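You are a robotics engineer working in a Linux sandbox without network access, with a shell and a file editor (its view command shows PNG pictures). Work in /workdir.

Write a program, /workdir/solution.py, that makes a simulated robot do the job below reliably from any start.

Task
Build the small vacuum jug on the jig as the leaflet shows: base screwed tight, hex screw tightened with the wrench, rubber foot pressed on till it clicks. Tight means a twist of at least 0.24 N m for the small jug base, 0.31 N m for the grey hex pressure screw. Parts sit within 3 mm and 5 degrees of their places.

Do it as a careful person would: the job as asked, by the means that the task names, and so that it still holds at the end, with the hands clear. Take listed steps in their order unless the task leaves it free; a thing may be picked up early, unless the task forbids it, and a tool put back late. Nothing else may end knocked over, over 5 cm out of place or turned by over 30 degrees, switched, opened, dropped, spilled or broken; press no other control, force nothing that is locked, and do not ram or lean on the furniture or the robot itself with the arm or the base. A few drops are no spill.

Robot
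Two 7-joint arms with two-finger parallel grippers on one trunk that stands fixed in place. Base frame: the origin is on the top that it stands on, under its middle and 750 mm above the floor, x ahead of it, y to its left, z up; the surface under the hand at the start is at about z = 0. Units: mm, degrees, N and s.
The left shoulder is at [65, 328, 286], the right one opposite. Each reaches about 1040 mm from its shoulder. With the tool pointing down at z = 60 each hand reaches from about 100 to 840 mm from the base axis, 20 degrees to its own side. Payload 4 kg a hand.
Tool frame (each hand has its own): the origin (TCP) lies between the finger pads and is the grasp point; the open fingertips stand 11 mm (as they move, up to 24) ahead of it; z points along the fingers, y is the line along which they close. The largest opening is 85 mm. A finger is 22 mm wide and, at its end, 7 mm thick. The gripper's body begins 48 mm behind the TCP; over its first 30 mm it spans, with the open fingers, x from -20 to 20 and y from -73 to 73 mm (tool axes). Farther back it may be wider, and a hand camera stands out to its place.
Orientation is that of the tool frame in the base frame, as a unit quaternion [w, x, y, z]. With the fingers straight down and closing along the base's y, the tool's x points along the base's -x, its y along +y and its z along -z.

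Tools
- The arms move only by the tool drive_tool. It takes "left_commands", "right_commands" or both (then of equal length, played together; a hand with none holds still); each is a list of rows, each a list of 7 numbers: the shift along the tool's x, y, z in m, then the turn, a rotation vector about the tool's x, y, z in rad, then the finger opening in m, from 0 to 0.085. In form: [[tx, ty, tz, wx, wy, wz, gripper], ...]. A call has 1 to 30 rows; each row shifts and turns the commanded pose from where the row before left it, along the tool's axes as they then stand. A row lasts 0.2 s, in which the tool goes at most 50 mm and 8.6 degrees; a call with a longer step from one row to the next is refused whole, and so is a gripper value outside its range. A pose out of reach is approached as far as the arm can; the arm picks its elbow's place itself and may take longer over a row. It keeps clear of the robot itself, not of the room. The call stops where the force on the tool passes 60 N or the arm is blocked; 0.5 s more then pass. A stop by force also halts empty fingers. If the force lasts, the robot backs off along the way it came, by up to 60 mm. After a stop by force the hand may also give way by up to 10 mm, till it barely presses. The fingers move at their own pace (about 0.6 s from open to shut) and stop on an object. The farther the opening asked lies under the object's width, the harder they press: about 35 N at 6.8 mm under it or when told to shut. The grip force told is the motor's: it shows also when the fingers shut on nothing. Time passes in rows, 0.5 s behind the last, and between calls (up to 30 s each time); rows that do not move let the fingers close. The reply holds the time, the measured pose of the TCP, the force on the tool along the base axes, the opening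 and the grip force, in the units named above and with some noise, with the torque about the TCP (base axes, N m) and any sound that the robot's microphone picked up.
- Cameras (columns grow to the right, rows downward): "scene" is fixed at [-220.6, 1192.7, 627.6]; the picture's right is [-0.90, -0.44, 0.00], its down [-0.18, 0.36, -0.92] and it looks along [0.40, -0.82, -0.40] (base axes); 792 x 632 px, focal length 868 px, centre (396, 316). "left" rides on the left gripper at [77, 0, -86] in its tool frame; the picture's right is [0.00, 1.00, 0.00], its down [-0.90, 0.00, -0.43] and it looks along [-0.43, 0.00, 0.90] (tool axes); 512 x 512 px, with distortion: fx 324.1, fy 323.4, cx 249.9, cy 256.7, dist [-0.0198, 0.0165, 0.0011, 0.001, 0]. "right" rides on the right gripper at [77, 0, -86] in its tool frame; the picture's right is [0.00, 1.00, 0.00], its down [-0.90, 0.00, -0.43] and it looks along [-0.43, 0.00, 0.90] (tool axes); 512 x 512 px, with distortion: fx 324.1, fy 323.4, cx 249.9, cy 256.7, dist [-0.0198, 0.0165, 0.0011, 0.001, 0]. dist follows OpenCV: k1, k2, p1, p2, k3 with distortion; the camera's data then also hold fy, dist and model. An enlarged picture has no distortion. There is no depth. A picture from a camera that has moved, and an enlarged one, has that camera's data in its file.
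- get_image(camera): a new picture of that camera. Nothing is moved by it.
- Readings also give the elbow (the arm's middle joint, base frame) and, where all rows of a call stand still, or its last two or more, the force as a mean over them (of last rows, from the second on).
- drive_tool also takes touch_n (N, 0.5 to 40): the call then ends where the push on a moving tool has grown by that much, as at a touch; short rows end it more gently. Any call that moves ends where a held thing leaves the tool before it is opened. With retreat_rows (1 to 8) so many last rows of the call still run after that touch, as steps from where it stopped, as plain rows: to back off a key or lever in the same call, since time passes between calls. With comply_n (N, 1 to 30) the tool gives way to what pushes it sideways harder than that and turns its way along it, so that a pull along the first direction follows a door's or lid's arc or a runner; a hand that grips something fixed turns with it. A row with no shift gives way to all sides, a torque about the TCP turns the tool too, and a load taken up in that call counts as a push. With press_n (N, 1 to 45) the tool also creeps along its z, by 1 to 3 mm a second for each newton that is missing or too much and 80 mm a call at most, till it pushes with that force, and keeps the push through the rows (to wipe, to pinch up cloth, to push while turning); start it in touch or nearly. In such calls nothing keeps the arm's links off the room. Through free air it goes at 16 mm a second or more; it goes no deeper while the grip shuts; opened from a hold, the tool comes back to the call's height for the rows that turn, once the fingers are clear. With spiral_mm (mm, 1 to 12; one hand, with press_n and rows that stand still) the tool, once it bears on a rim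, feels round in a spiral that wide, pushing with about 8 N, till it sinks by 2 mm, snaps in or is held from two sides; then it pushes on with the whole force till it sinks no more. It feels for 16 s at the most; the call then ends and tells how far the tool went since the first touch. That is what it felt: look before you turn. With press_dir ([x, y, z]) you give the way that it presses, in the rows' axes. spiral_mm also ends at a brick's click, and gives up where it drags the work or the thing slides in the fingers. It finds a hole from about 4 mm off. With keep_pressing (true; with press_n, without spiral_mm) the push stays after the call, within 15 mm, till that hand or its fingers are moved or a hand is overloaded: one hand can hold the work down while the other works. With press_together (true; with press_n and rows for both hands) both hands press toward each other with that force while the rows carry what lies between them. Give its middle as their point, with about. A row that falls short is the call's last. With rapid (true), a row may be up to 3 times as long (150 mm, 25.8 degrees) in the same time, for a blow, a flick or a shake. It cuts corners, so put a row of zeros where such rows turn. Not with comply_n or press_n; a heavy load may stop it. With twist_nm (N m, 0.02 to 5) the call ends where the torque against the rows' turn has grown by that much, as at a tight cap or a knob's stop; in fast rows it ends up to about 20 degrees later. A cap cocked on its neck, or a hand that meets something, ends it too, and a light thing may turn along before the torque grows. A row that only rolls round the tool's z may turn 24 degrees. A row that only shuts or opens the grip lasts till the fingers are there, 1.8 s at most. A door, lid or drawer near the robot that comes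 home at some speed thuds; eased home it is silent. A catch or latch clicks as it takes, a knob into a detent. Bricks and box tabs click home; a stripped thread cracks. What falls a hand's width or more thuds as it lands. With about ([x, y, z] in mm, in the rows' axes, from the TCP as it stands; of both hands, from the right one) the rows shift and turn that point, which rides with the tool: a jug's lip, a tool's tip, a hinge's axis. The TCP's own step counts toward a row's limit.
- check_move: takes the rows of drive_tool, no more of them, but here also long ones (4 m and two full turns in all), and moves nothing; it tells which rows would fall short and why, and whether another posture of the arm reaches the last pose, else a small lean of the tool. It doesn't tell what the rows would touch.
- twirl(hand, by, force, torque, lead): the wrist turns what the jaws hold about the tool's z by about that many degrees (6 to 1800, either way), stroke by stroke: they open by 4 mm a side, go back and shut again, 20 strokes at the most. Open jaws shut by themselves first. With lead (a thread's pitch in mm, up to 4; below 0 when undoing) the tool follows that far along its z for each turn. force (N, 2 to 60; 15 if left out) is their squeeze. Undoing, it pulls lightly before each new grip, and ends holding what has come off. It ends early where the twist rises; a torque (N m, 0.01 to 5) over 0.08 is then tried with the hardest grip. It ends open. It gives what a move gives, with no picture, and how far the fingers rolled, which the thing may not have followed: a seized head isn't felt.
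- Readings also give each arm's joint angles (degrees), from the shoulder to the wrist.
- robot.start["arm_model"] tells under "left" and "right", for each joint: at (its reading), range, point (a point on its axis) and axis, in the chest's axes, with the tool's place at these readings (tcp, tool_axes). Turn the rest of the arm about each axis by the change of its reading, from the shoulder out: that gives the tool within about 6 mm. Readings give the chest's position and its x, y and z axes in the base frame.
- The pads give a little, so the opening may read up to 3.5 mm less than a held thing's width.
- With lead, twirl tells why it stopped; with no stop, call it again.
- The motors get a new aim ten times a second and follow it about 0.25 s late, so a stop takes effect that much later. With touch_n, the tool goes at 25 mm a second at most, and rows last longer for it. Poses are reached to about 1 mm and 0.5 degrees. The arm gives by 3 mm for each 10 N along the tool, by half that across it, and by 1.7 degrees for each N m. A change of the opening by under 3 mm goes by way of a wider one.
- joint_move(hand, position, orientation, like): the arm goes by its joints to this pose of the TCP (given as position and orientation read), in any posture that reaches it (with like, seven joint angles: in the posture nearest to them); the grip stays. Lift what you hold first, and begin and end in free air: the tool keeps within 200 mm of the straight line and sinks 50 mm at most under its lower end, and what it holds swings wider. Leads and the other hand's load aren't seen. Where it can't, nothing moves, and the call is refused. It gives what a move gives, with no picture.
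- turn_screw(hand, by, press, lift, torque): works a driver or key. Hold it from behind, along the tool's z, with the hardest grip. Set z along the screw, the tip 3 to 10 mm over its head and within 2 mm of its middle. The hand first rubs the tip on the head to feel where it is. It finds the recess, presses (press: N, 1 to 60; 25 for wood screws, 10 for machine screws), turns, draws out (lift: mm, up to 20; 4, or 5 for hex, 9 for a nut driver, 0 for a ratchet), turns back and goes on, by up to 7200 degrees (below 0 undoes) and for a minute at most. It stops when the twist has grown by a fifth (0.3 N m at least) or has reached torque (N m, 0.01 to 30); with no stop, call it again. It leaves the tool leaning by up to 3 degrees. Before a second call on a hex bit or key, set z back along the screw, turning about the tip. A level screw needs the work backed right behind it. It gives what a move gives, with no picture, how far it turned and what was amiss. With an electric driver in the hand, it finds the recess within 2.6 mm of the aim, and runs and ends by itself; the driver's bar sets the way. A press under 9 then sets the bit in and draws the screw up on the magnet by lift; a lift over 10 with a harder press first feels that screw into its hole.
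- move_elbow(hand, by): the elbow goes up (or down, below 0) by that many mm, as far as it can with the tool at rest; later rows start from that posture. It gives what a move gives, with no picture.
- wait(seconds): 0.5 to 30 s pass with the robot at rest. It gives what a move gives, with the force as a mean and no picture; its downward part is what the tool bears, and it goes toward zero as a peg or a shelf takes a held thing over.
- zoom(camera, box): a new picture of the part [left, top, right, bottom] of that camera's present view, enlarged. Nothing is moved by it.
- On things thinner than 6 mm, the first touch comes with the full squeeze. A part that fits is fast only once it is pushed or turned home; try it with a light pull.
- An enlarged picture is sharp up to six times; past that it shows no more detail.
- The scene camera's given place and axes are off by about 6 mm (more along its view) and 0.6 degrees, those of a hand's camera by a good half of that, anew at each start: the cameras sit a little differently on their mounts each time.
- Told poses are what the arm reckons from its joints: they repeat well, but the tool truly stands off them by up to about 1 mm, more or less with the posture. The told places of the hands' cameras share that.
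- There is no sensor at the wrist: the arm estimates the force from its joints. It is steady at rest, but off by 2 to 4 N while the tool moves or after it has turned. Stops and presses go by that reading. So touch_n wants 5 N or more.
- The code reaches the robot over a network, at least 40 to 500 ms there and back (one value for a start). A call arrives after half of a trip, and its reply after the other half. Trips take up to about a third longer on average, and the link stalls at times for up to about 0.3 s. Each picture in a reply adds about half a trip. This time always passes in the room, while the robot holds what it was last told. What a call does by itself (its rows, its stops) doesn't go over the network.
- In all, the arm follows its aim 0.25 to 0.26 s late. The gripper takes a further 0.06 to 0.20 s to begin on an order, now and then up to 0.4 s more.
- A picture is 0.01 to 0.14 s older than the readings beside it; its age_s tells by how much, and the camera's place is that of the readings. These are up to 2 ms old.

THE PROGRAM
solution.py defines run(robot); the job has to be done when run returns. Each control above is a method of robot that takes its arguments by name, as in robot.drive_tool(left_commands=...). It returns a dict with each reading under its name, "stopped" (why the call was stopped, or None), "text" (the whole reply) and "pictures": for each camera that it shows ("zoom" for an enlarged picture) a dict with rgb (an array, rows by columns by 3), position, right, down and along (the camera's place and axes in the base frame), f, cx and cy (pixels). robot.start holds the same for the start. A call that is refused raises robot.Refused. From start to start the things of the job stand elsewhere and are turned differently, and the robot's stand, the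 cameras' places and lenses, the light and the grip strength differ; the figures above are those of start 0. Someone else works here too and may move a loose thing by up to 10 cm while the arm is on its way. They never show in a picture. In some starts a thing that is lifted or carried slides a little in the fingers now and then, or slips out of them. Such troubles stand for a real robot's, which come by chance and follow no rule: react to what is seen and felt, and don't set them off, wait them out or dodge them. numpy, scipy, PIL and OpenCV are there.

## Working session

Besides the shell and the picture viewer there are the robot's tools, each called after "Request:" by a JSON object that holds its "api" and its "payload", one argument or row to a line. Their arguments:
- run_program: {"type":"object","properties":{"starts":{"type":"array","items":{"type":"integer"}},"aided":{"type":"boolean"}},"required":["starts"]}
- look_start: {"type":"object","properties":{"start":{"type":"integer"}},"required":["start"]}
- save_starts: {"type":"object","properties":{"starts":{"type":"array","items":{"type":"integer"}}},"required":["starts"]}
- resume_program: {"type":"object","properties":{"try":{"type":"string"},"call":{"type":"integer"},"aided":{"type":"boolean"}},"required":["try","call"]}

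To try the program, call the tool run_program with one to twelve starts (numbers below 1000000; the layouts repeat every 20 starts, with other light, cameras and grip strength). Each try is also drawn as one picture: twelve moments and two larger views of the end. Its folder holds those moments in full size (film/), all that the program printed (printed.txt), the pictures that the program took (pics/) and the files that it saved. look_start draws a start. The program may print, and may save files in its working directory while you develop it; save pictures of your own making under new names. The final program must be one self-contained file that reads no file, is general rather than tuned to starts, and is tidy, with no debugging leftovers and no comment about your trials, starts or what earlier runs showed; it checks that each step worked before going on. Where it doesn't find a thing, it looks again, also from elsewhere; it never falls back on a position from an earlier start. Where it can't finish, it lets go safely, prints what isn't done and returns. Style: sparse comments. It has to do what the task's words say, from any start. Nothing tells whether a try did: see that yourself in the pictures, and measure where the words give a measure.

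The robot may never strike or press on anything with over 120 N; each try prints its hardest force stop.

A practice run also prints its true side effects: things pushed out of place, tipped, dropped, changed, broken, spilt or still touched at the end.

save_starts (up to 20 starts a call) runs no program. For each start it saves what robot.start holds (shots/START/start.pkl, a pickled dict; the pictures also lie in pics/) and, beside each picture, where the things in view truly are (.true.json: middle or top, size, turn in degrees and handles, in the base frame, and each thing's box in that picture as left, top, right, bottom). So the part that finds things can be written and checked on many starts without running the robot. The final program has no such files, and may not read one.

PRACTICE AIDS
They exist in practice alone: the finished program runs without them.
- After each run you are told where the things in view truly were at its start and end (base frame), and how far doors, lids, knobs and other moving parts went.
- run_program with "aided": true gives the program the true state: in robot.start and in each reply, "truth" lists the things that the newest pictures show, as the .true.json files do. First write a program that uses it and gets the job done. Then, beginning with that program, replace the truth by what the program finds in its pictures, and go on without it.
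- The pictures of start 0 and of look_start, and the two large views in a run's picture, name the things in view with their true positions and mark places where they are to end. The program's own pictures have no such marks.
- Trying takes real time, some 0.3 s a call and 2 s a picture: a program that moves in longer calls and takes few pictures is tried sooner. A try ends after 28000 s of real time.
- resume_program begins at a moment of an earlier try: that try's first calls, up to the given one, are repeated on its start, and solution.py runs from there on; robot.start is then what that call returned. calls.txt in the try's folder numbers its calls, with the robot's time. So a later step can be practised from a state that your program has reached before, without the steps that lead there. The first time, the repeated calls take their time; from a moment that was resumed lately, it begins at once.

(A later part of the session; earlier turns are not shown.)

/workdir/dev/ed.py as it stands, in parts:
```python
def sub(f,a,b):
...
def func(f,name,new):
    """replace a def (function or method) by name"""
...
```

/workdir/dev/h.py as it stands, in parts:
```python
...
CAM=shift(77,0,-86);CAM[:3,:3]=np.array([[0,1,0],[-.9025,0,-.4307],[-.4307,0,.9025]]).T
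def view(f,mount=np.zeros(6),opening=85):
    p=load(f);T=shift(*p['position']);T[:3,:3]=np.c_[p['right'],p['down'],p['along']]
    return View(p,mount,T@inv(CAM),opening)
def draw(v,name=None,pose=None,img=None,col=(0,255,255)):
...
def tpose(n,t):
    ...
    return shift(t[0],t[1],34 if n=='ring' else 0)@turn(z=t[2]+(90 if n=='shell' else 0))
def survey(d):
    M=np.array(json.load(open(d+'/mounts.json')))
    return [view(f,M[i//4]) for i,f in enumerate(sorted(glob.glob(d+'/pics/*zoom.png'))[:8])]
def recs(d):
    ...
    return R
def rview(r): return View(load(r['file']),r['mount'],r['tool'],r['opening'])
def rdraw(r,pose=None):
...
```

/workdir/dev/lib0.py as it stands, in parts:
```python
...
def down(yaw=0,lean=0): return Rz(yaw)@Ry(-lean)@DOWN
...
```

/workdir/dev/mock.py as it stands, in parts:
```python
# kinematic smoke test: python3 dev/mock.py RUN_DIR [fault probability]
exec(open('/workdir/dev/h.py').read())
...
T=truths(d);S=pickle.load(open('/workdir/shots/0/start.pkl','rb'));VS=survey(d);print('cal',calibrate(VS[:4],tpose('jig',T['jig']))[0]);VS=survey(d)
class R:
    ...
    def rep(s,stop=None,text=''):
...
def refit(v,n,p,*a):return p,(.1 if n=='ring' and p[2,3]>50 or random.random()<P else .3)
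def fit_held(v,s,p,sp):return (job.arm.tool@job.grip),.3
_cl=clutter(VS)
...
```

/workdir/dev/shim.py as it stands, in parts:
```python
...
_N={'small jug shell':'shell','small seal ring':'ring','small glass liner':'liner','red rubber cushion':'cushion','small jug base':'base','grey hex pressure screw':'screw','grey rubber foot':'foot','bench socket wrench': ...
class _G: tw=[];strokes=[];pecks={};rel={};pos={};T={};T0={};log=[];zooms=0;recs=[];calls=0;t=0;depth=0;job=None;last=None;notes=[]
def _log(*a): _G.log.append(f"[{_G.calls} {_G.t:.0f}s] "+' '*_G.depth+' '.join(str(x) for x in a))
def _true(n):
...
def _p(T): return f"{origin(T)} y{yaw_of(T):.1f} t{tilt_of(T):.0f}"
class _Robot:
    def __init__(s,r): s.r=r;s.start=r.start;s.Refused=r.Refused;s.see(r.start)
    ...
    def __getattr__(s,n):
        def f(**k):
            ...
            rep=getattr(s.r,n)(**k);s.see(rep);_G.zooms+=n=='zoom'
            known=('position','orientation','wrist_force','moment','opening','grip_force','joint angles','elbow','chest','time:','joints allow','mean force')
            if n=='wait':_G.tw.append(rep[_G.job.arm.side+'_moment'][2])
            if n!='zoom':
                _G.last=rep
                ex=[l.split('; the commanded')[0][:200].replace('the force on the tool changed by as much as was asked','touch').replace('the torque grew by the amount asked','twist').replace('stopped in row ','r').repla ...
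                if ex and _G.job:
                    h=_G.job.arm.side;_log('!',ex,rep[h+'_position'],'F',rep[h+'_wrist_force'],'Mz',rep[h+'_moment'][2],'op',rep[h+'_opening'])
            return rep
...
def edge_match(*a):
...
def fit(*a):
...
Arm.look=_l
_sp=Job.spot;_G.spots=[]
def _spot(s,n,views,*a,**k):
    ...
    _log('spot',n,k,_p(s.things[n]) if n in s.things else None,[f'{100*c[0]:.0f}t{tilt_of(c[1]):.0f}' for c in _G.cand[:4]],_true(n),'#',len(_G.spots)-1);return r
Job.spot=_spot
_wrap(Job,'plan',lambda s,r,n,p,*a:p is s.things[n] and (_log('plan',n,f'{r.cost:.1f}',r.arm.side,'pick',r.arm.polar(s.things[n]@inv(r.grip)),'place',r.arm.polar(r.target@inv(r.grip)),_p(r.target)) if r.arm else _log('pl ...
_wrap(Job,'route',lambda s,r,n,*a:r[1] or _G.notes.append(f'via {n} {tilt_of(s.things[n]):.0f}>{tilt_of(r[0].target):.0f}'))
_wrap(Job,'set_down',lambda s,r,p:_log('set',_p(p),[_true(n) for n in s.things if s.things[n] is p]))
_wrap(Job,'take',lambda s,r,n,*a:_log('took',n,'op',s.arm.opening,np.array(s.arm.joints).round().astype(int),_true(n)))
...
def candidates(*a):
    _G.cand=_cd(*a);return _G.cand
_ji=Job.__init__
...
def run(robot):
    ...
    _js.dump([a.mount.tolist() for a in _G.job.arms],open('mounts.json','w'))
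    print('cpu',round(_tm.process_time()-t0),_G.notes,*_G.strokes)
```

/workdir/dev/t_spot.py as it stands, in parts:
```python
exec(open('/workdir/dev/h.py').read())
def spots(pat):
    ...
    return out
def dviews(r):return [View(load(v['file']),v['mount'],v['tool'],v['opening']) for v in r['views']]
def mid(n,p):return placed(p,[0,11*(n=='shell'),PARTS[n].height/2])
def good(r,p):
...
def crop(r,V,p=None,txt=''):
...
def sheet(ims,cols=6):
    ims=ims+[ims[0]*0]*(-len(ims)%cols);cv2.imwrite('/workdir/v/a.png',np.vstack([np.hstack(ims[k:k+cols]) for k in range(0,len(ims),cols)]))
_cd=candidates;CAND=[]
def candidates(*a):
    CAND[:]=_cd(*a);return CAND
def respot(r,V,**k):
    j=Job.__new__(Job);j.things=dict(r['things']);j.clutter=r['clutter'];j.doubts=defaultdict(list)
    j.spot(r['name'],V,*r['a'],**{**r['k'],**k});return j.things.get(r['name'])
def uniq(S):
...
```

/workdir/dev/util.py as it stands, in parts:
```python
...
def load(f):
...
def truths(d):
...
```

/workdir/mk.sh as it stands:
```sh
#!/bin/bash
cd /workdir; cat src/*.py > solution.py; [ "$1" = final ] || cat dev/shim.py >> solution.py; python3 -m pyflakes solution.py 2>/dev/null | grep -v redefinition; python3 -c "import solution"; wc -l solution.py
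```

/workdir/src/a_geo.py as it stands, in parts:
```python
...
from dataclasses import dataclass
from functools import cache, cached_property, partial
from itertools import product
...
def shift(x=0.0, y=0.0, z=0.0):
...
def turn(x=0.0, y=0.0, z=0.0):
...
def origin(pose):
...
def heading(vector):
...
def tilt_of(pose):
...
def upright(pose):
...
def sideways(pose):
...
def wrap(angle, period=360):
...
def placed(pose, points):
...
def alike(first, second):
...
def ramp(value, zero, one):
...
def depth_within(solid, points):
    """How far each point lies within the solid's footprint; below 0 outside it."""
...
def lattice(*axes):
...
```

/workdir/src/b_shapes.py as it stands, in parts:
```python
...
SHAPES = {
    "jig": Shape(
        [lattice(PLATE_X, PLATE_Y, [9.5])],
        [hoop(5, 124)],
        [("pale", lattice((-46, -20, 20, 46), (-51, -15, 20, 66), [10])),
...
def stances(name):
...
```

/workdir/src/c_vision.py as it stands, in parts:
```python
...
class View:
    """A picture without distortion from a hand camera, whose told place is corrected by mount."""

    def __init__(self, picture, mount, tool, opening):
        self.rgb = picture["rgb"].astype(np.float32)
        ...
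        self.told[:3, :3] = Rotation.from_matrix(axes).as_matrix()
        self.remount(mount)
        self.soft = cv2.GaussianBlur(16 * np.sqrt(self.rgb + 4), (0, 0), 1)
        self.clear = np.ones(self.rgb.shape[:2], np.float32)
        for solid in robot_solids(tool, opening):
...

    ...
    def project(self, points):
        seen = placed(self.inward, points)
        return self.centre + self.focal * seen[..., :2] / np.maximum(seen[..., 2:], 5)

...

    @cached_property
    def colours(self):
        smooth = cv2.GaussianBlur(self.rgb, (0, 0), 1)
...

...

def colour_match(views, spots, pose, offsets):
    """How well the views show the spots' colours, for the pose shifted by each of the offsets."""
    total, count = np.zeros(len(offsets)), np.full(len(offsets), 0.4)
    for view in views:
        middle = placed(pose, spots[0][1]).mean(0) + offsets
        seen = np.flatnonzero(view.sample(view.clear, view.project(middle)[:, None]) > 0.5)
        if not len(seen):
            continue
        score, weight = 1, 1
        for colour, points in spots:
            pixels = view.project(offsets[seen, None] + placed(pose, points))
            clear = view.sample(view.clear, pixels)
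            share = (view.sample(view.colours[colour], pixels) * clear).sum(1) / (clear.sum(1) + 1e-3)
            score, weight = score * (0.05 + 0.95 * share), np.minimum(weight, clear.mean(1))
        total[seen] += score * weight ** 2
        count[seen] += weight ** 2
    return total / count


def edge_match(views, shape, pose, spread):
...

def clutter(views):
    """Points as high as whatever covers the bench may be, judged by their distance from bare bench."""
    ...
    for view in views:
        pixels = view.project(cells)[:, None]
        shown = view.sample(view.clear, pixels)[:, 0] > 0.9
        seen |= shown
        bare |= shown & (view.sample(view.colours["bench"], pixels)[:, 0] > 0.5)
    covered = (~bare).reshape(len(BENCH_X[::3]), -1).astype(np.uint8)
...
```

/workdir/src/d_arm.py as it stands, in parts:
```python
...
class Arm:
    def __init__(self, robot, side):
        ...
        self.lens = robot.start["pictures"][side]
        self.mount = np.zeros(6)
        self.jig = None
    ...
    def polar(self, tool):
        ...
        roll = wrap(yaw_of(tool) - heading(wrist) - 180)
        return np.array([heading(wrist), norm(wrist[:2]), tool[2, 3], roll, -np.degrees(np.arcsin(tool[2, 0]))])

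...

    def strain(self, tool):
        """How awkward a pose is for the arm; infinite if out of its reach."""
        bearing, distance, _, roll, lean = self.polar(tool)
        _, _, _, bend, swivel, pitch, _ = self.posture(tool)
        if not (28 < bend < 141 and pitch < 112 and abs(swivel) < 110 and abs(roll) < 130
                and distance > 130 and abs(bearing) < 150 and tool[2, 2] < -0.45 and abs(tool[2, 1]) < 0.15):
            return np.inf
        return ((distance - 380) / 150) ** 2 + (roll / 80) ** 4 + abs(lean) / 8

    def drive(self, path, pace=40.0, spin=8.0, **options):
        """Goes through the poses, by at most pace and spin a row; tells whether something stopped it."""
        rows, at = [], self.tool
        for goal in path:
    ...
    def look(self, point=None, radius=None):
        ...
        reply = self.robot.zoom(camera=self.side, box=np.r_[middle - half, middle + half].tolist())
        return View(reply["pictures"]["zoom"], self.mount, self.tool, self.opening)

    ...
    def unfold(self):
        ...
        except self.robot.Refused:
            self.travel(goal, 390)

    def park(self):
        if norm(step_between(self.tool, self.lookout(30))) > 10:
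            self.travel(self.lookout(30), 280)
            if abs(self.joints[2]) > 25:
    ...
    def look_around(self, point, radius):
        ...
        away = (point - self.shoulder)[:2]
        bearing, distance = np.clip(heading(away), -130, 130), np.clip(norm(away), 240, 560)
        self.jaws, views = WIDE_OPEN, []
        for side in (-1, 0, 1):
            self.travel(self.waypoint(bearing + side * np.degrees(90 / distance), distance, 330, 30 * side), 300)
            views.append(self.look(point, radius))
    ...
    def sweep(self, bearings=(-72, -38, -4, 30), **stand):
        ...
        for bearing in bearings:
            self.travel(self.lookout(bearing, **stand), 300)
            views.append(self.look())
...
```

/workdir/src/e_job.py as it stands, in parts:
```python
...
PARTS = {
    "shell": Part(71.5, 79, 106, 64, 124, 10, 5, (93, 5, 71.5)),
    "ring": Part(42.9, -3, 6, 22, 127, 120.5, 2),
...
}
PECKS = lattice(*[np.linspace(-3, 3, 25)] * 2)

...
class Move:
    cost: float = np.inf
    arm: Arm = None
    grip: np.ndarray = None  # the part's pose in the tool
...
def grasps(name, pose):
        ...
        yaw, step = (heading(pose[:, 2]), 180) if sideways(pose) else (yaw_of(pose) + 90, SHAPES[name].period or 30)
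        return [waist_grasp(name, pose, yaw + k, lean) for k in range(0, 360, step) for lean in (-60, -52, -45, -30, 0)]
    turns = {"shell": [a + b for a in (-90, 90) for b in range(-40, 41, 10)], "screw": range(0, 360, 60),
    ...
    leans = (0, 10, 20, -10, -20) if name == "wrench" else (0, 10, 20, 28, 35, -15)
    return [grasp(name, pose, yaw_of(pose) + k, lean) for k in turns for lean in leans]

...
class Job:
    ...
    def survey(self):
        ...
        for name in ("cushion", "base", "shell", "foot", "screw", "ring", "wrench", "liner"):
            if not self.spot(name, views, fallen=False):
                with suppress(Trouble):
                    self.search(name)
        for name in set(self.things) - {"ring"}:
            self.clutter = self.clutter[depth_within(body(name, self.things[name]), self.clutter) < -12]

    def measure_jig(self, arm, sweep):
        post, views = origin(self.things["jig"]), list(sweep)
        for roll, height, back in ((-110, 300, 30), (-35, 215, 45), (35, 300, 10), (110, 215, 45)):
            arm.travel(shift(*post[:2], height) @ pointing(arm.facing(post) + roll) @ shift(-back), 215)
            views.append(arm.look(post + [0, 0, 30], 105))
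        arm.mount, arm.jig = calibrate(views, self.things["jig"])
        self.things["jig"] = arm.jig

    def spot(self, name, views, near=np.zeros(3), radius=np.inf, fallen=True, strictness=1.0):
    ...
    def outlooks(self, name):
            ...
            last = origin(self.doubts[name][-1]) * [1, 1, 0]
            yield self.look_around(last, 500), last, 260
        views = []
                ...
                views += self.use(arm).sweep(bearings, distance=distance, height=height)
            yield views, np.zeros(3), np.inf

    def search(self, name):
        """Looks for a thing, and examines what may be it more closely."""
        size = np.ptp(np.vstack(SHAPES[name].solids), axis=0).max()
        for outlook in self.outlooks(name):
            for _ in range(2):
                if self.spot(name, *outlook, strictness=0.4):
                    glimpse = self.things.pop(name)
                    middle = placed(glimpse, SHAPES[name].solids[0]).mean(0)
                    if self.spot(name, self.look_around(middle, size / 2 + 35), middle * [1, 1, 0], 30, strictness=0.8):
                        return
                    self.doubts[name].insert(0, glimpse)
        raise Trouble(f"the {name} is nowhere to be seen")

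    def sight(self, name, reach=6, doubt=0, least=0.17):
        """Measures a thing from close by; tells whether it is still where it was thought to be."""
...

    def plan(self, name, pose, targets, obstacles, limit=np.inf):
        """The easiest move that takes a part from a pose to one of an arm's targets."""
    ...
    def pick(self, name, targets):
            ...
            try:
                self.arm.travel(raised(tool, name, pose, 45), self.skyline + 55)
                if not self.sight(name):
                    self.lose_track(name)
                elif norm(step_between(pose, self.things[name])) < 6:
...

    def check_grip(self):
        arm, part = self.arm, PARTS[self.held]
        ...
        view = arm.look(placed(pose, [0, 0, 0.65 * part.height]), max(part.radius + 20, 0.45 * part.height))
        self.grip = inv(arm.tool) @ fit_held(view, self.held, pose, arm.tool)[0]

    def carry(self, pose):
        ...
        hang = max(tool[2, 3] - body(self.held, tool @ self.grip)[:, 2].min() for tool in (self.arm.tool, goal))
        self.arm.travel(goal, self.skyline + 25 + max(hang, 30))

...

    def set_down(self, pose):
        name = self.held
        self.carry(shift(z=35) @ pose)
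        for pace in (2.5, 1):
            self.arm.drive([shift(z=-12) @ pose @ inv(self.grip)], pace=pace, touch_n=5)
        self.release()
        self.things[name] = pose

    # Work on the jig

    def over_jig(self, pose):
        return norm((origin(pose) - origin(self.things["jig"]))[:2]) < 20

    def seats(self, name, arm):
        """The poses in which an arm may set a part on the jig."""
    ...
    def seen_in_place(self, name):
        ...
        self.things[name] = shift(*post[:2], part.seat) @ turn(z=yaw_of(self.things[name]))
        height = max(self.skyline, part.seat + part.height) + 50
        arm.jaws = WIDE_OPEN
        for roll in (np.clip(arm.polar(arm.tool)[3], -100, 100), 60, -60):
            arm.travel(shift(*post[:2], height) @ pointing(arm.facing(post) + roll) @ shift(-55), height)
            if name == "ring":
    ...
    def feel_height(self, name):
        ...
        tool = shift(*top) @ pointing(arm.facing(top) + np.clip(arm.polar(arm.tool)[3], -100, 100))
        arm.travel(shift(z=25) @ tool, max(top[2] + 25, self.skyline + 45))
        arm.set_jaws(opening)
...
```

```bash
cd /workdir && cat dev/t_det.py; cat > /tmp/e.py <<'E'
exec(open('/workdir/dev/ed.py').read())
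sub('V','''whose told place is corrected by mount."""''','''corrected for its mount's error and its colour cast."""''')
sub('V','def __init__(self, picture, mount, tool, opening):','def __init__(self, picture, mount, cast, tool, opening):')
sub('V','''        self.remount(mount)
        self.soft''','''        self.remount(mount)
        self.recolour(cast)
        self.soft''')
sub('V','''    @cached_property
    def colours(self):''','''    def colours(self):''')
func('V','colours','''
    def recolour(self, cast):
        smooth = cv2.GaussianBlur(self.rgb, (0, 0), 1)
        red, green, blue = cv2.split(np.log(smooth + 8) - np.float32(cast))
        warm, cool = red - green, blue - green
        bench = ramp(warm, -0.05, -0.1) * ramp(cool, 0.08, 0)
        level = smooth[..., 1] / (np.median(smooth[warm < -0.2, 1]) if (warm < -0.2).mean() > 0.1 else 75)
        grey = ramp(abs(warm), 0.2, 0.11) * ramp(cool, 0.28, 0.16)
        black = ramp(level, 0.42, 0.25)
        rough = cv2.blur(abs(green - cv2.blur(green, (7, 7))), (7, 7))
        self.colours = {
            "bench": bench * (1 - black), "pale": grey * (1 - bench) * ramp(level, 0.85, 1.25), "black": black,
            "charcoal": grey * ramp(level, 1.2, 0.9) * ramp(level, 0.12, 0.25),
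            "dark": np.maximum(black, grey * ramp(level, 1.2, 0.9)), "red": ramp(warm, 0.5, 0.68),
            "blue": cv2.dilate(ramp(cool, 0.18, 0.3), np.ones((5, 5))), "plain": ramp(rough, 0.035, 0.015)}

    def shows(self, points):
        return self.sample(self.clear, self.project(points)[:, None])[:, 0] > 0.9
''')
func('V','colour_match','''
def colour_match(views, spots, pose, offsets):
    """How well the views show the spots' colours, for the pose shifted by each of the offsets."""
    total, count = np.zeros(len(offsets)), np.full(len(offsets), 0.4)
    for view in views:
        seen = np.flatnonzero(view.shows(placed(pose, spots[0][1]).mean(0) + offsets))
        if not len(seen):
            continue
        score, weight = 1, 1
        for colour, points in spots:
            pixels = view.project(offsets[seen, None] + placed(pose, points))
            clear = view.sample(view.clear, pixels)
            share = (view.sample(view.colours[colour.lstrip("-")], pixels) * clear).sum(1) / (clear.sum(1) + 1e-3)
            score *= 0.05 + 0.95 * (1 - share if colour.startswith("-") else share)
            weight = np.minimum(weight, clear.mean(1))
        total[seen] += score * weight ** 2
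        count[seen] += weight ** 2
    return total / count
''')
sub('V','''        pixels = view.project(cells)[:, None]
        shown = view.sample(view.clear, pixels)[:, 0] > 0.9
        seen |= shown
        bare |= shown & (view.sample(view.colours["bench"], pixels)[:, 0] > 0.5)''','''        shown = view.shows(cells)
        seen |= shown
        bare |= shown & (view.sample(view.colours["bench"], view.project(cells)[:, None])[:, 0] > 0.9)''')
sub('V','''def clutter(views):''','''def colour_cast(views, jig):
    """What a camera makes of the jig's white plate."""
    spots = placed(jig, SHAPES["jig"].spots[0][1])
    shades = np.log(np.vstack([view.sample(cv2.blur(view.rgb, (7, 7)), view.project(spots)[None])[0] for view in views]) + 8)
    return np.median(shades - shades[:, 1:2], axis=0)


def clutter(views):''')
func('V','candidates','''
def candidates(views, name, places, stance):
    """Where among the places a thing may rest in a stance, as pairs of score and pose."""
    rest, spots, period = stance
    colour, points = spots[0]
    core = placed(rest, points)[::3] * ([0.15, 0.15, 1] if period else 1)
    likely = places[colour_match(views, [(colour, core)], np.eye(4), places) > 0.12]
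    if not len(likely):
        return
    yaws = np.arange(0, period if period > 60 else 1, 8 if name in ("jig", "wrench") else 15)
    scores = np.array([colour_match(views, spots, turn(z=yaw) @ rest, likely) for yaw in yaws])
    tries, apart, turned = (10, 12, 40) if sideways(rest) else (4, 20, 360)
    enough = max(0.1, 0.4 * scores.max())
    for _ in range(tries):
        which, where = np.unravel_index(scores.argmax(), scores.shape)
        if scores[which, where] < enough:
            return
        scores[np.ix_(abs(wrap(yaws - yaws[which])) < turned, norm(likely - likely[where], axis=1) < apart)] = 0
        pose = shift(*likely[where]) @ turn(z=yaws[which]) @ rest
        showing = [view for view in views if view.shows(placed(pose, points)).any()]
        if sideways(rest):
            pose, _ = refit(showing, name, pose, 7)
        pose, edges = refit(showing, name, pose, 7, {"screw": 30, "shell": 180}.get(name, 0))
        yield edges * colour_match(showing, spots, pose, np.zeros((1, 3)))[0], pose
''')
sub('V','''        seen = placed(self.inward, points)
        return self.centre + self.focal * seen[..., :2] / np.maximum(seen[..., 2:], 5)''','''        x, y, z = self.inward[:3, :3] @ points.reshape(-1, 3).T + self.inward[:3, 3:]
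        scale = self.focal / np.maximum(z, 5)
        return np.c_[self.centre[0] + scale * x, self.centre[1] + scale * y].reshape(*points.shape[:-1], 2)''')
sub('G','cache, cached_property, partial','cache, partial')
sub('A','self.mount = np.zeros(6)','self.mount, self.cast = np.zeros(6), np.zeros(3)\n        self.clutter = np.zeros((0, 3))')
sub('A','self.mount, self.tool, self.opening)','self.mount, self.cast, self.tool, self.opening)')
sub('A','-np.degrees(np.arcsin(tool[2, 0]))])','heading(-tool[2, 2::-2])])')
func('A','strain','''
    def strain(self, tool):
        """How awkward a pose is for the arm; infinite if out of its reach."""
        if tool[2, 2] > -0.45 or abs(tool[2, 1]) > 0.15 or norm((origin(tool) - self.shoulder)[:2]) > 720:
            return np.inf
        bearing, distance, _, roll, lean = self.polar(tool)
        _, _, _, bend, swivel, pitch, _ = self.posture(tool)
        if not (28 < bend < 141 and pitch < 112 and abs(swivel) < 110 and abs(roll) < 130
                and distance > 130 and abs(bearing) < 150):
            return np.inf
        return ((distance - 380) / 150) ** 2 + (roll / 80) ** 4 + (bearing / 90) ** 4 + abs(lean) / 8
''')
func('A','travel','''
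    def arc(self, goal, height):
        start, end = self.polar(self.tool), self.polar(goal)
        start[2], end[2] = max(start[2], height), max(end[2], height)
        span = abs(end - start)
        count = int(max(np.hypot(span[0] * 9, norm(span[1:3])) / 36, (span[0] + span[3] + span[4]) / 7.5)) + 2
        return [self.waypoint(*point) for point in np.linspace(start, end, count)[1:]]

    def travel(self, goal, skyline, gap):
        """Goes up a gap over the skyline and any clutter on the way, swings about the shoulder and comes down."""
        track = np.array([origin(tool)[:2] for tool in self.arc(goal, skyline + gap)])
        passed = norm(self.clutter[:, None, :2] - track, axis=2).min(1) < 100
        height = self.clutter[passed, 2].max(initial=skyline) + gap
        self.rise(height)
        self.reach(goal, self.arc(goal, height))
''')
sub('A','self.travel(goal, 390)','self.travel(goal, 350, 40)')
sub('A','self.travel(self.lookout(30), 280)','self.travel(self.lookout(30), 250, 40)')
sub('A','self.travel(self.lookout(bearing, **stand), 300)','self.travel(self.lookout(bearing, **stand), 250, 50)')
sub('A','np.degrees(90 / distance), distance, 330, 30 * side), 300)','np.degrees(120 / distance), distance, 330, 30 * side), 250, 50)')
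sub('A','np.clip(norm(away), 240, 560)','np.clip(norm(away) - 60, 240, 540)')
sub('J','@ shift(-back), 215)','@ shift(-back), self.skyline, 80)')
sub('J','self.skyline + 55)','self.skyline, 55)')
sub('J','self.skyline + 25 + max(hang, 30))','self.skyline, 25 + max(hang, 30))')
sub('J','''height = max(self.skyline, part.seat + part.height) + 50''','''top = max(self.skyline, part.seat + part.height)''')
sub('J','''shift(*post[:2], height) @ pointing(arm.facing(post) + roll) @ shift(-55), height)''','''shift(*post[:2], top + 50) @ pointing(arm.facing(post) + roll) @ shift(-55), top, 50)''')
sub('J','max(top[2] + 25, self.skyline + 45))','self.skyline, 45)')
sub('J','''        self.things["jig"] = arm.jig
''','''        arm.cast = colour_cast(views[-4:], arm.jig)
        for view in sweep:
            view.recolour(arm.cast)
        self.things["jig"] = arm.jig
''')
sub('J','''            self.clutter = self.clutter[depth_within(body(name, self.things[name]), self.clutter) < -12]
''','''            self.clutter = self.clutter[depth_within(body(name, self.things[name]), self.clutter) < -12]
        for arm in self.arms:
            arm.clutter = self.clutter
''')
sub('J','''            if not self.spot(name, views, fallen=False):
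                with suppress(Trouble):
                    self.search(name)
''','''            self.spot(name, views, fallen=name == "liner")
''')
func('J','spot','''
    def sightings(self, name, views, near, radius, strictness, fallen=True):
        """The poses that a thing may have, best first, within the radius and where nothing else is known to stand."""
        free = (norm((BENCH - near)[:, :2], axis=1) < radius).reshape(len(BENCH_X), -1).astype(np.uint8)
        taken = [placed(pose, solid) for other, pose in self.things.items() for solid in SHAPES[other].solids]
        taken += [point + lattice((-7, 7), (-7, 7), [0]) for point in self.clutter if point[2] > 80]
        for points in taken if radius > 50 else []:
            cells = (points[:, 1::-1] - [BENCH_Y[0], BENCH_X[0]]) / 4
            cv2.fillConvexPoly(free, cv2.convexHull(cells.round().astype(np.int32)), 0)
        found = [(score * 0.8 ** sum(alike(pose, doubted) for doubted in self.doubts[name]), pose)
                 for stance in stances(name) if fallen or upright(stance[0])
                 for score, pose in candidates(views, name, BENCH[free.ravel() > 0], stance)
                 if score > strictness * SHAPES[name].least]
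        return [pose for _, pose in sorted(found, key=lambda pair: -pair[0])]

    def spot(self, name, views, near=(0, 0, 0), radius=np.inf, strictness=1.0, fallen=True):
        for pose in self.sightings(name, views, near, radius, strictness, fallen)[:1]:
            self.things[name] = pose
        return name in self.things
''')
sub('J','last, 260','last, 340')
sub('J','yield views, np.zeros(3), np.inf','yield views, (0, 0, 0), np.inf')
func('J','search','''
    def search(self, name):
        """Looks for a thing, and examines what may be it more closely."""
        solids, examined = SHAPES[name].solids, []
        radius = np.ptp(np.vstack(solids), axis=0).max() / 2 + 35
        for count, outlook in enumerate(self.outlooks(name), 1):
            for glimpse in self.sightings(name, *outlook, strictness=0.3):
                middle = placed(glimpse, solids[0]).mean(0)
                if len(examined) < 3 * count and all(norm((middle - other)[:2]) > 25 for other in examined):
                    examined.append(middle)
                    if self.spot(name, self.look_around(middle, radius), middle, 35, strictness=0.7):
                        return
        raise Trouble(f"the {name} is nowhere to be seen")
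''')
sub('J','for lean in (-60, -52, -45, -30, 0)]','for lean in leans]')
sub('J','''        return [waist_grasp(''','''        leans = (-60, -52, -45, -38, -30, -15, 0, 20, 35)
        return [waist_grasp(''')
sub('J','(93, 5, 71.5)','(98, 11, 71.5)')
sub('J','    cost: float = np.inf\n','    cost: float = WORST_COST\n')
sub('J','limit=np.inf):','limit=WORST_COST):')
sub('J','PECKS = lattice','WORST_COST = 130\nPECKS = lattice')
sub('J','''                if not self.sight(name):
                    self.lose_track''','''                if not self.sight(name, least=0.12 if self.doubts[name] else 0.17):
                    self.lose_track''')
func('V','fit_held','''
def fit_held(view, name, pose, tool, slips):
    """Fits a part that may have slid down and swung between the pads; slips are pairs of depth and angle to start from."""
    shape, across, up, still = SHAPES[name], tool[:3, 1], np.array([0, 0, 1]), np.zeros(3)
    along, lever = np.cross(across, up), origin(pose) - placed(tool, [0, 0, 10])
    swing = np.r_[np.radians(np.cross(across, lever)), across]
    spread = np.array([np.r_[2 * along, still], np.r_[across, still], np.r_[2.5 * up, still], 3 * swing, np.r_[still, 3 * up]])
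    matches = []
    for depth, angle in slips:
        start = shift(z=-depth) @ tool @ shift(z=10) @ turn(y=angle) @ shift(z=-10) @ inv(tool) @ pose
        start, _ = edge_match([view], shape, start, spread[:3 if depth else 2] * (2 if angle else 1))
        found, score = fit([view], shape, start, spread[:5 if shape.period else 4] * [1, 1, depth > 0, 1, 1, 1])
        matches.append((found, score * (0.9 - 0.01 * depth - 0.003 * abs(angle) if depth else 1)))
    return max(matches, key=lambda match: match[1])
''')
sub('J','def check_grip(self):','def check_grip(self, slips=SLIDES):')
sub('J','fit_held(view, self.held, pose, arm.tool)','fit_held(view, self.held, pose, arm.tool, slips)')
sub('J','WORST_COST = 130\n','SLIDES = [(depth, 0) for depth in (0, 3, 7, 11, 15)]\nSWINGS = [(0, 0)] + [(2, angle) for angle in range(-51, 52, 6)]\nWORST_COST = 130\n')
func('J','set_down','''
    def set_down(self, pose):
        arm, name = self.arm, self.held
        self.carry(shift(z=45) @ pose)
        if upright(pose) and not upright(self.sources[name][-1]) and PARTS[name].height > 50:
            self.check_grip(SWINGS)
            if self.cost(arm, name, pose, pose @ inv(self.grip), self.obstacles(name)) > 50:
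                raise Trouble(f"the {name} has swung too far in the fingers")
            arm.reach(shift(z=35) @ pose @ inv(self.grip), spin=4)
        for pace in (2.5, 1):
            arm.drive([shift(z=-12) @ pose @ inv(self.grip)], pace=pace, touch_n=5)
        self.release()
        self.things[name] = pose
''')
# harness
sub('dev/h.py','def view(f,mount=np.zeros(6),opening=85):','def view(f,mount=np.zeros(6),opening=85,cast=np.zeros(3)):')
sub('dev/h.py','View(p,mount,T@','View(p,mount,cast,T@')
sub('dev/h.py','''def survey(d):''','''@cache
def casts(d):
    M=np.array(json.load(open(d+'/mounts.json')));fs=sorted(glob.glob(d+'/pics/*zoom.png'),key=lambda f:int(os.path.basename(f).split('_')[0]))
    return [colour_cast([view(f,M[a]) for f in fs[12-4*a:16-4*a]],tpose('jig',truths(d)['jig'])) for a in (0,1)]
def survey(d):''')
sub('dev/h.py',"view(f,M[i//4]) for i,f in enumerate(sorted(glob.glob(d+'/pics/*zoom.png'))[:8])","view(f,M[i//4],85,casts(d)[i//4]) for i,f in enumerate(sorted(glob.glob(d+'/pics/*zoom.png'),key=lambda f:int(os.path.basename(f).split('_')[0]))[:8])")
sub('dev/h.py',"r['mount'],r['tool']","r['mount'],casts(r['dir'])[r['side']=='right'],r['tool']")
sub('dev/t_spot.py',"v['mount'],v['tool']","v['mount'],casts(r['dir'])[v['side']=='right'],v['tool']")
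sub('dev/t_spot.py',"    CAND[:]=_cd(*a);return CAND","    c=list(_cd(*a));CAND.extend(c);CAND.sort(key=lambda p:-p[0]);return c")
sub('dev/t_spot.py',"    j=Job.__new__","    CAND.clear();j=Job.__new__")
sub('H',"    _G.cand=_cd(*a);return _G.cand","    c=list(_cd(*a));_G.cand=sorted(_G.cand+c,key=lambda p:-p[0]);return c")
s=open('/workdir/dev/shim.py').read();a,b=s.index('_sp=Job.spot'),s.index('Job.spot=_spot')
s=s[:a]+'''_sp=Job.sightings;_G.spots=[]
def _spot(s,n,views,near,radius,strictness,fallen=True):
    _G.cand=[];th={q:p.copy() for q,p in s.things.items()};r=_sp(s,n,views,near,radius,strictness,fallen)
    _G.spots.append(dict(name=n,views=[v.rec for v in views],a=(near,radius) if strictness<1 else (),k=dict(strictness=strictness,fallen=fallen),things=th,clutter=s.clutter,doubts=list(s.doubts[n]),true=_G.T.get(n),found=r[0] if r else None))
    _log('spot',n,radius,_p(r[0]) if r else None,[f'{100*c[0]:.0f}t{tilt_of(c[1]):.0f}' for c in _G.cand[:4]],_true(n),'#',len(_G.spots)-1);return r
Job.sightings=_spot'''+s[b+len('Job.spot=_spot'):]
s=s.replace("'joints allow','mean force')","'joints allow','mean force','stops so far')").replace("'op',rep[h+'_opening'])","'op',rep[h+'_opening'],_true(_G.job.held))")
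s=s.replace("                _G.last=rep\n","                _G.last=rep;_G.elbow=min([_G.elbow]+[rep[h+'_elbow'][2] for h in ('left','right') if h+'_elbow' in rep])\n").replace("class _G: ","class _G: elbow=999;").replace("print('cpu',","print('elbow',int(_G.elbow),'cpu',")
open('/workdir/dev/shim.py','w').write(s)
sub('dev/mock.py','def fit_held(v,s,p,sp)','def fit_held(v,s,p,*sp)')
E
python3 /tmp/e.py; ./mk.sh; cat > dev/t_spot2.py <<'E'
exec(open('/workdir/dev/t_spot.py').read())
S=spots(sys.argv[1]);ims=[];st=defaultdict(list)
S=[r for r in S if r['kind'] in sys.argv[2] and r['true'] and (len(sys.argv)<4 or r['name'] in sys.argv[3])]
for r in S:
    if r['kind']=='local':r['a']=(r['a'][0],340)
    r['in']=not r['a'] or norm((np.array(r['true']['centre'])-r['a'][0])[:2])<r['a'][1]
for r in uniq([r for r in S if r['in']]):
    V=dviews(r);n=r['name'];t0=time.time();p=respot(r,V);c=np.array(r['true']['centre']);tr=[int(100*s) for s,q in CAND if good(r,q)][:1]
    st[n].append(f"{(tr+[0])[0]}/{([int(100*s) for s,q in CAND if not good(r,q)]+[0])[0]}");st['time'].append(f'{time.time()-t0:.0f}')
    if CAND and good(r,CAND[0][1]) and CAND[0][0]>.7*SHAPES[n].least:continue
    print(r['id'],r['kind'],n,'t',r['true']['tilt'],c,'|',*[f"{int(100*s)}:t{tilt_of(q):.0f}d{norm(mid(n,q)-c):.0f}" for s,q in CAND[:4]],'| true',tr,flush=True)
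    G=[q for s,q in CAND if norm(mid(n,q)-c)<30];ims.append(crop(r,V,G[0] if G else None,r['kind']))
seen=set()
for r in S:
    key=(r['dir'],r['name'],*np.round(np.array(r['a'][0][:2])/40)) if r['a'] else 0
    if r['kind']=='close' and norm((np.array(r['true']['centre'])-r['a'][0])[:2])>70 and key not in seen:
        seen.add(key);respot(r,dviews(r));st['false '+r['name']].append(str(int(100*CAND[0][0])) if CAND else '0')
for k,v in st.items():print(k,*v)
if ims:sheet(ims)
E
(python3 dev/t_spot2.py '025*' local > /tmp/l.txt &  python3 dev/t_spot2.py '025*' close; wait; cat /tmp/l.txt)
```

```text
exec(open('/workdir/dev/h.py').read())
for d in sorted(glob.glob(sys.argv[1])):
    T=truths(d);V=survey(d);t0=time.time();o=d[14:]+' '
    for n in (sys.argv[2:] or SHAPES):
        C=candidates(V,n,BENCH);tp=tpose(n,T[n]);good=[c for c in C if norm(origin(c[1])-origin(tp))<12];bad=[c for c in C if norm(origin(c[1])-origin(tp))>=12]
        o+=f"|{n[:3]} {good[0][0]*100 if good else 0:2.0f}/{bad[0][0]*100 if bad else 0:2.0f}"
        if bad and bad[0][0]>.035:
            k=min(T,key=lambda k:norm(T[k][:2]-origin(bad[0][1])[:2])-(120 if k=='leaflet' else 0));o+=k[:2]
        if good:
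            o+=f" {norm(origin(good[0][1])-origin(tp)):.0f}"
            if SHAPES[n].period:o+=f" {wrap(yaw_of(good[0][1])-yaw_of(tp),SHAPES[n].period):.0f}d"
    print(o,f'{time.time()-t0:.0f}s',flush=True)
1340 solution.py
025/3#157 close ring t 80 [369. 285.  28.] | 3:t0d18 1:t0d27 1:t0d28 1:t0d31 | true []
025/6#66 close wrench t 150 [ 242. -338.   32.] | 4:t150d2 3:t150d24 2:t150d24 1:t150d12 | true [4]
Still running in the background as job /tmp/bash_jobs.1000/38f1903e307a (pid 5214).
```

```bash
cd /workdir; cat /tmp/bash_jobs.1000/38f1903e307a/stdout | tail -n +14; cat /tmp/l.txt; top -bn1 | head -12; env | grep -i thread
```

```text
025/3#157 close ring t 80 [369. 285.  28.] | 3:t0d18 1:t0d27 1:t0d28 1:t0d31 | true []
025/6#66 close wrench t 150 [ 242. -338.   32.] | 4:t150d2 3:t150d24 2:t150d24 1:t150d12 | true [4]
025/7#57 close shell t 83 [ 507. -498.   28.] | 9:t83d21 9:t83d21 9:t83d20 7:t83d8 | true [7]
025/2#72 local base t 102 [544.  67.  33.] | 1:t102d478 1:t102d403 0:t102d378 0:t102d465 | true []
025/3#78 local wrench t 150 [ 228. -642.   32.] | 2:t150d43 1:t150d30 1:t0d13 1:t0d20 | true []
025/3#154 local ring t 80 [369. 285.  28.] | 6:t0d20 6:t0d77 4:t0d28 2:t0d71 | true []
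025/6#51 local wrench t 0 [ 262. -439.   36.] | 7:t95d324 7:t95d324 5:t0d27 5:t150d286 | true []
025/6#53 local wrench t 150 [ 242. -338.   32.] | 7:t95d211 7:t95d211 7:t0d201 7:t95d200 | true []
025/7#52 local shell t 83 [175. 229.  28.] | 10:t83d19 8:t83d15 7:t83d9 7:t83d10 | true [7]
liner 13/7 12/6 16/5 7/4 7/3
time 4 25 14 2 2 4 1 4 21 24 30 32 11 12 12 2 2 4 4 1 1 0 5 26 20 24 13 4 3 3 3 10 1 1 7 6 9 20 22 24 27 16 17 18 2 2 4 5 1 0
shell 14/10 13/10 23/12 20/4 21/12 7/10 23/11 17/4 21/4 23/13
wrench 12/7 24/9 12/8 14/8 15/9 0/2 0/7 0/7 17/8 20/12 23/8
base 0/1 24/14 22/9 27/12
foot 40/27 38/24 38/23 40/26 42/27 41/27
screw 33/24 36/27 26/21 18/17 38/30 50/36
ring 34/6 0/6 30/8 24/8
cushion 34/18 34/17 36/16 36/20
top - 08:26:20 up  6:46,  0 users,  load average: 2.00, 2.18, 2.19
Tasks: 84 total, 2 running, 82 sleep, 0 d-sleep, 0 stopped, 0 zombie
%Cpu(s): 97.6 us,  2.4 sy,  0.0 ni,  0.0 id,  0.0 wa,  0.0 hi,  0.0 si,  0.0 st 
MiB Mem :   3984.7 total,   3257.8 free,    505.1 used,    457.7 buff/cache     
MiB Swap:      0.0 total,      0.0 free,      0.0 used.   3479.6 avail Mem 

  PID USER      PR  NI    VIRT    RES    SHR S  %CPU  %MEM     TIME+ COMMAND
 5231 agent     20   0  713088 246416  57040 R 198.0   6.0  30:16.68 python3.13
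    1 root      10 -10   66308  13504   9928 S   0.0   0.3   1:36.41 process_a+
    2 root      20   0       0      0      0 S   0.0   0.0   0:00.01 kthreadd
    3 root      20   0       0      0      0 S   0.0   0.0   0:00.00 pool_work+
    4 root       0 -20       0      0      0 I   0.0   0.0   0:00.00 kworker/R+
```

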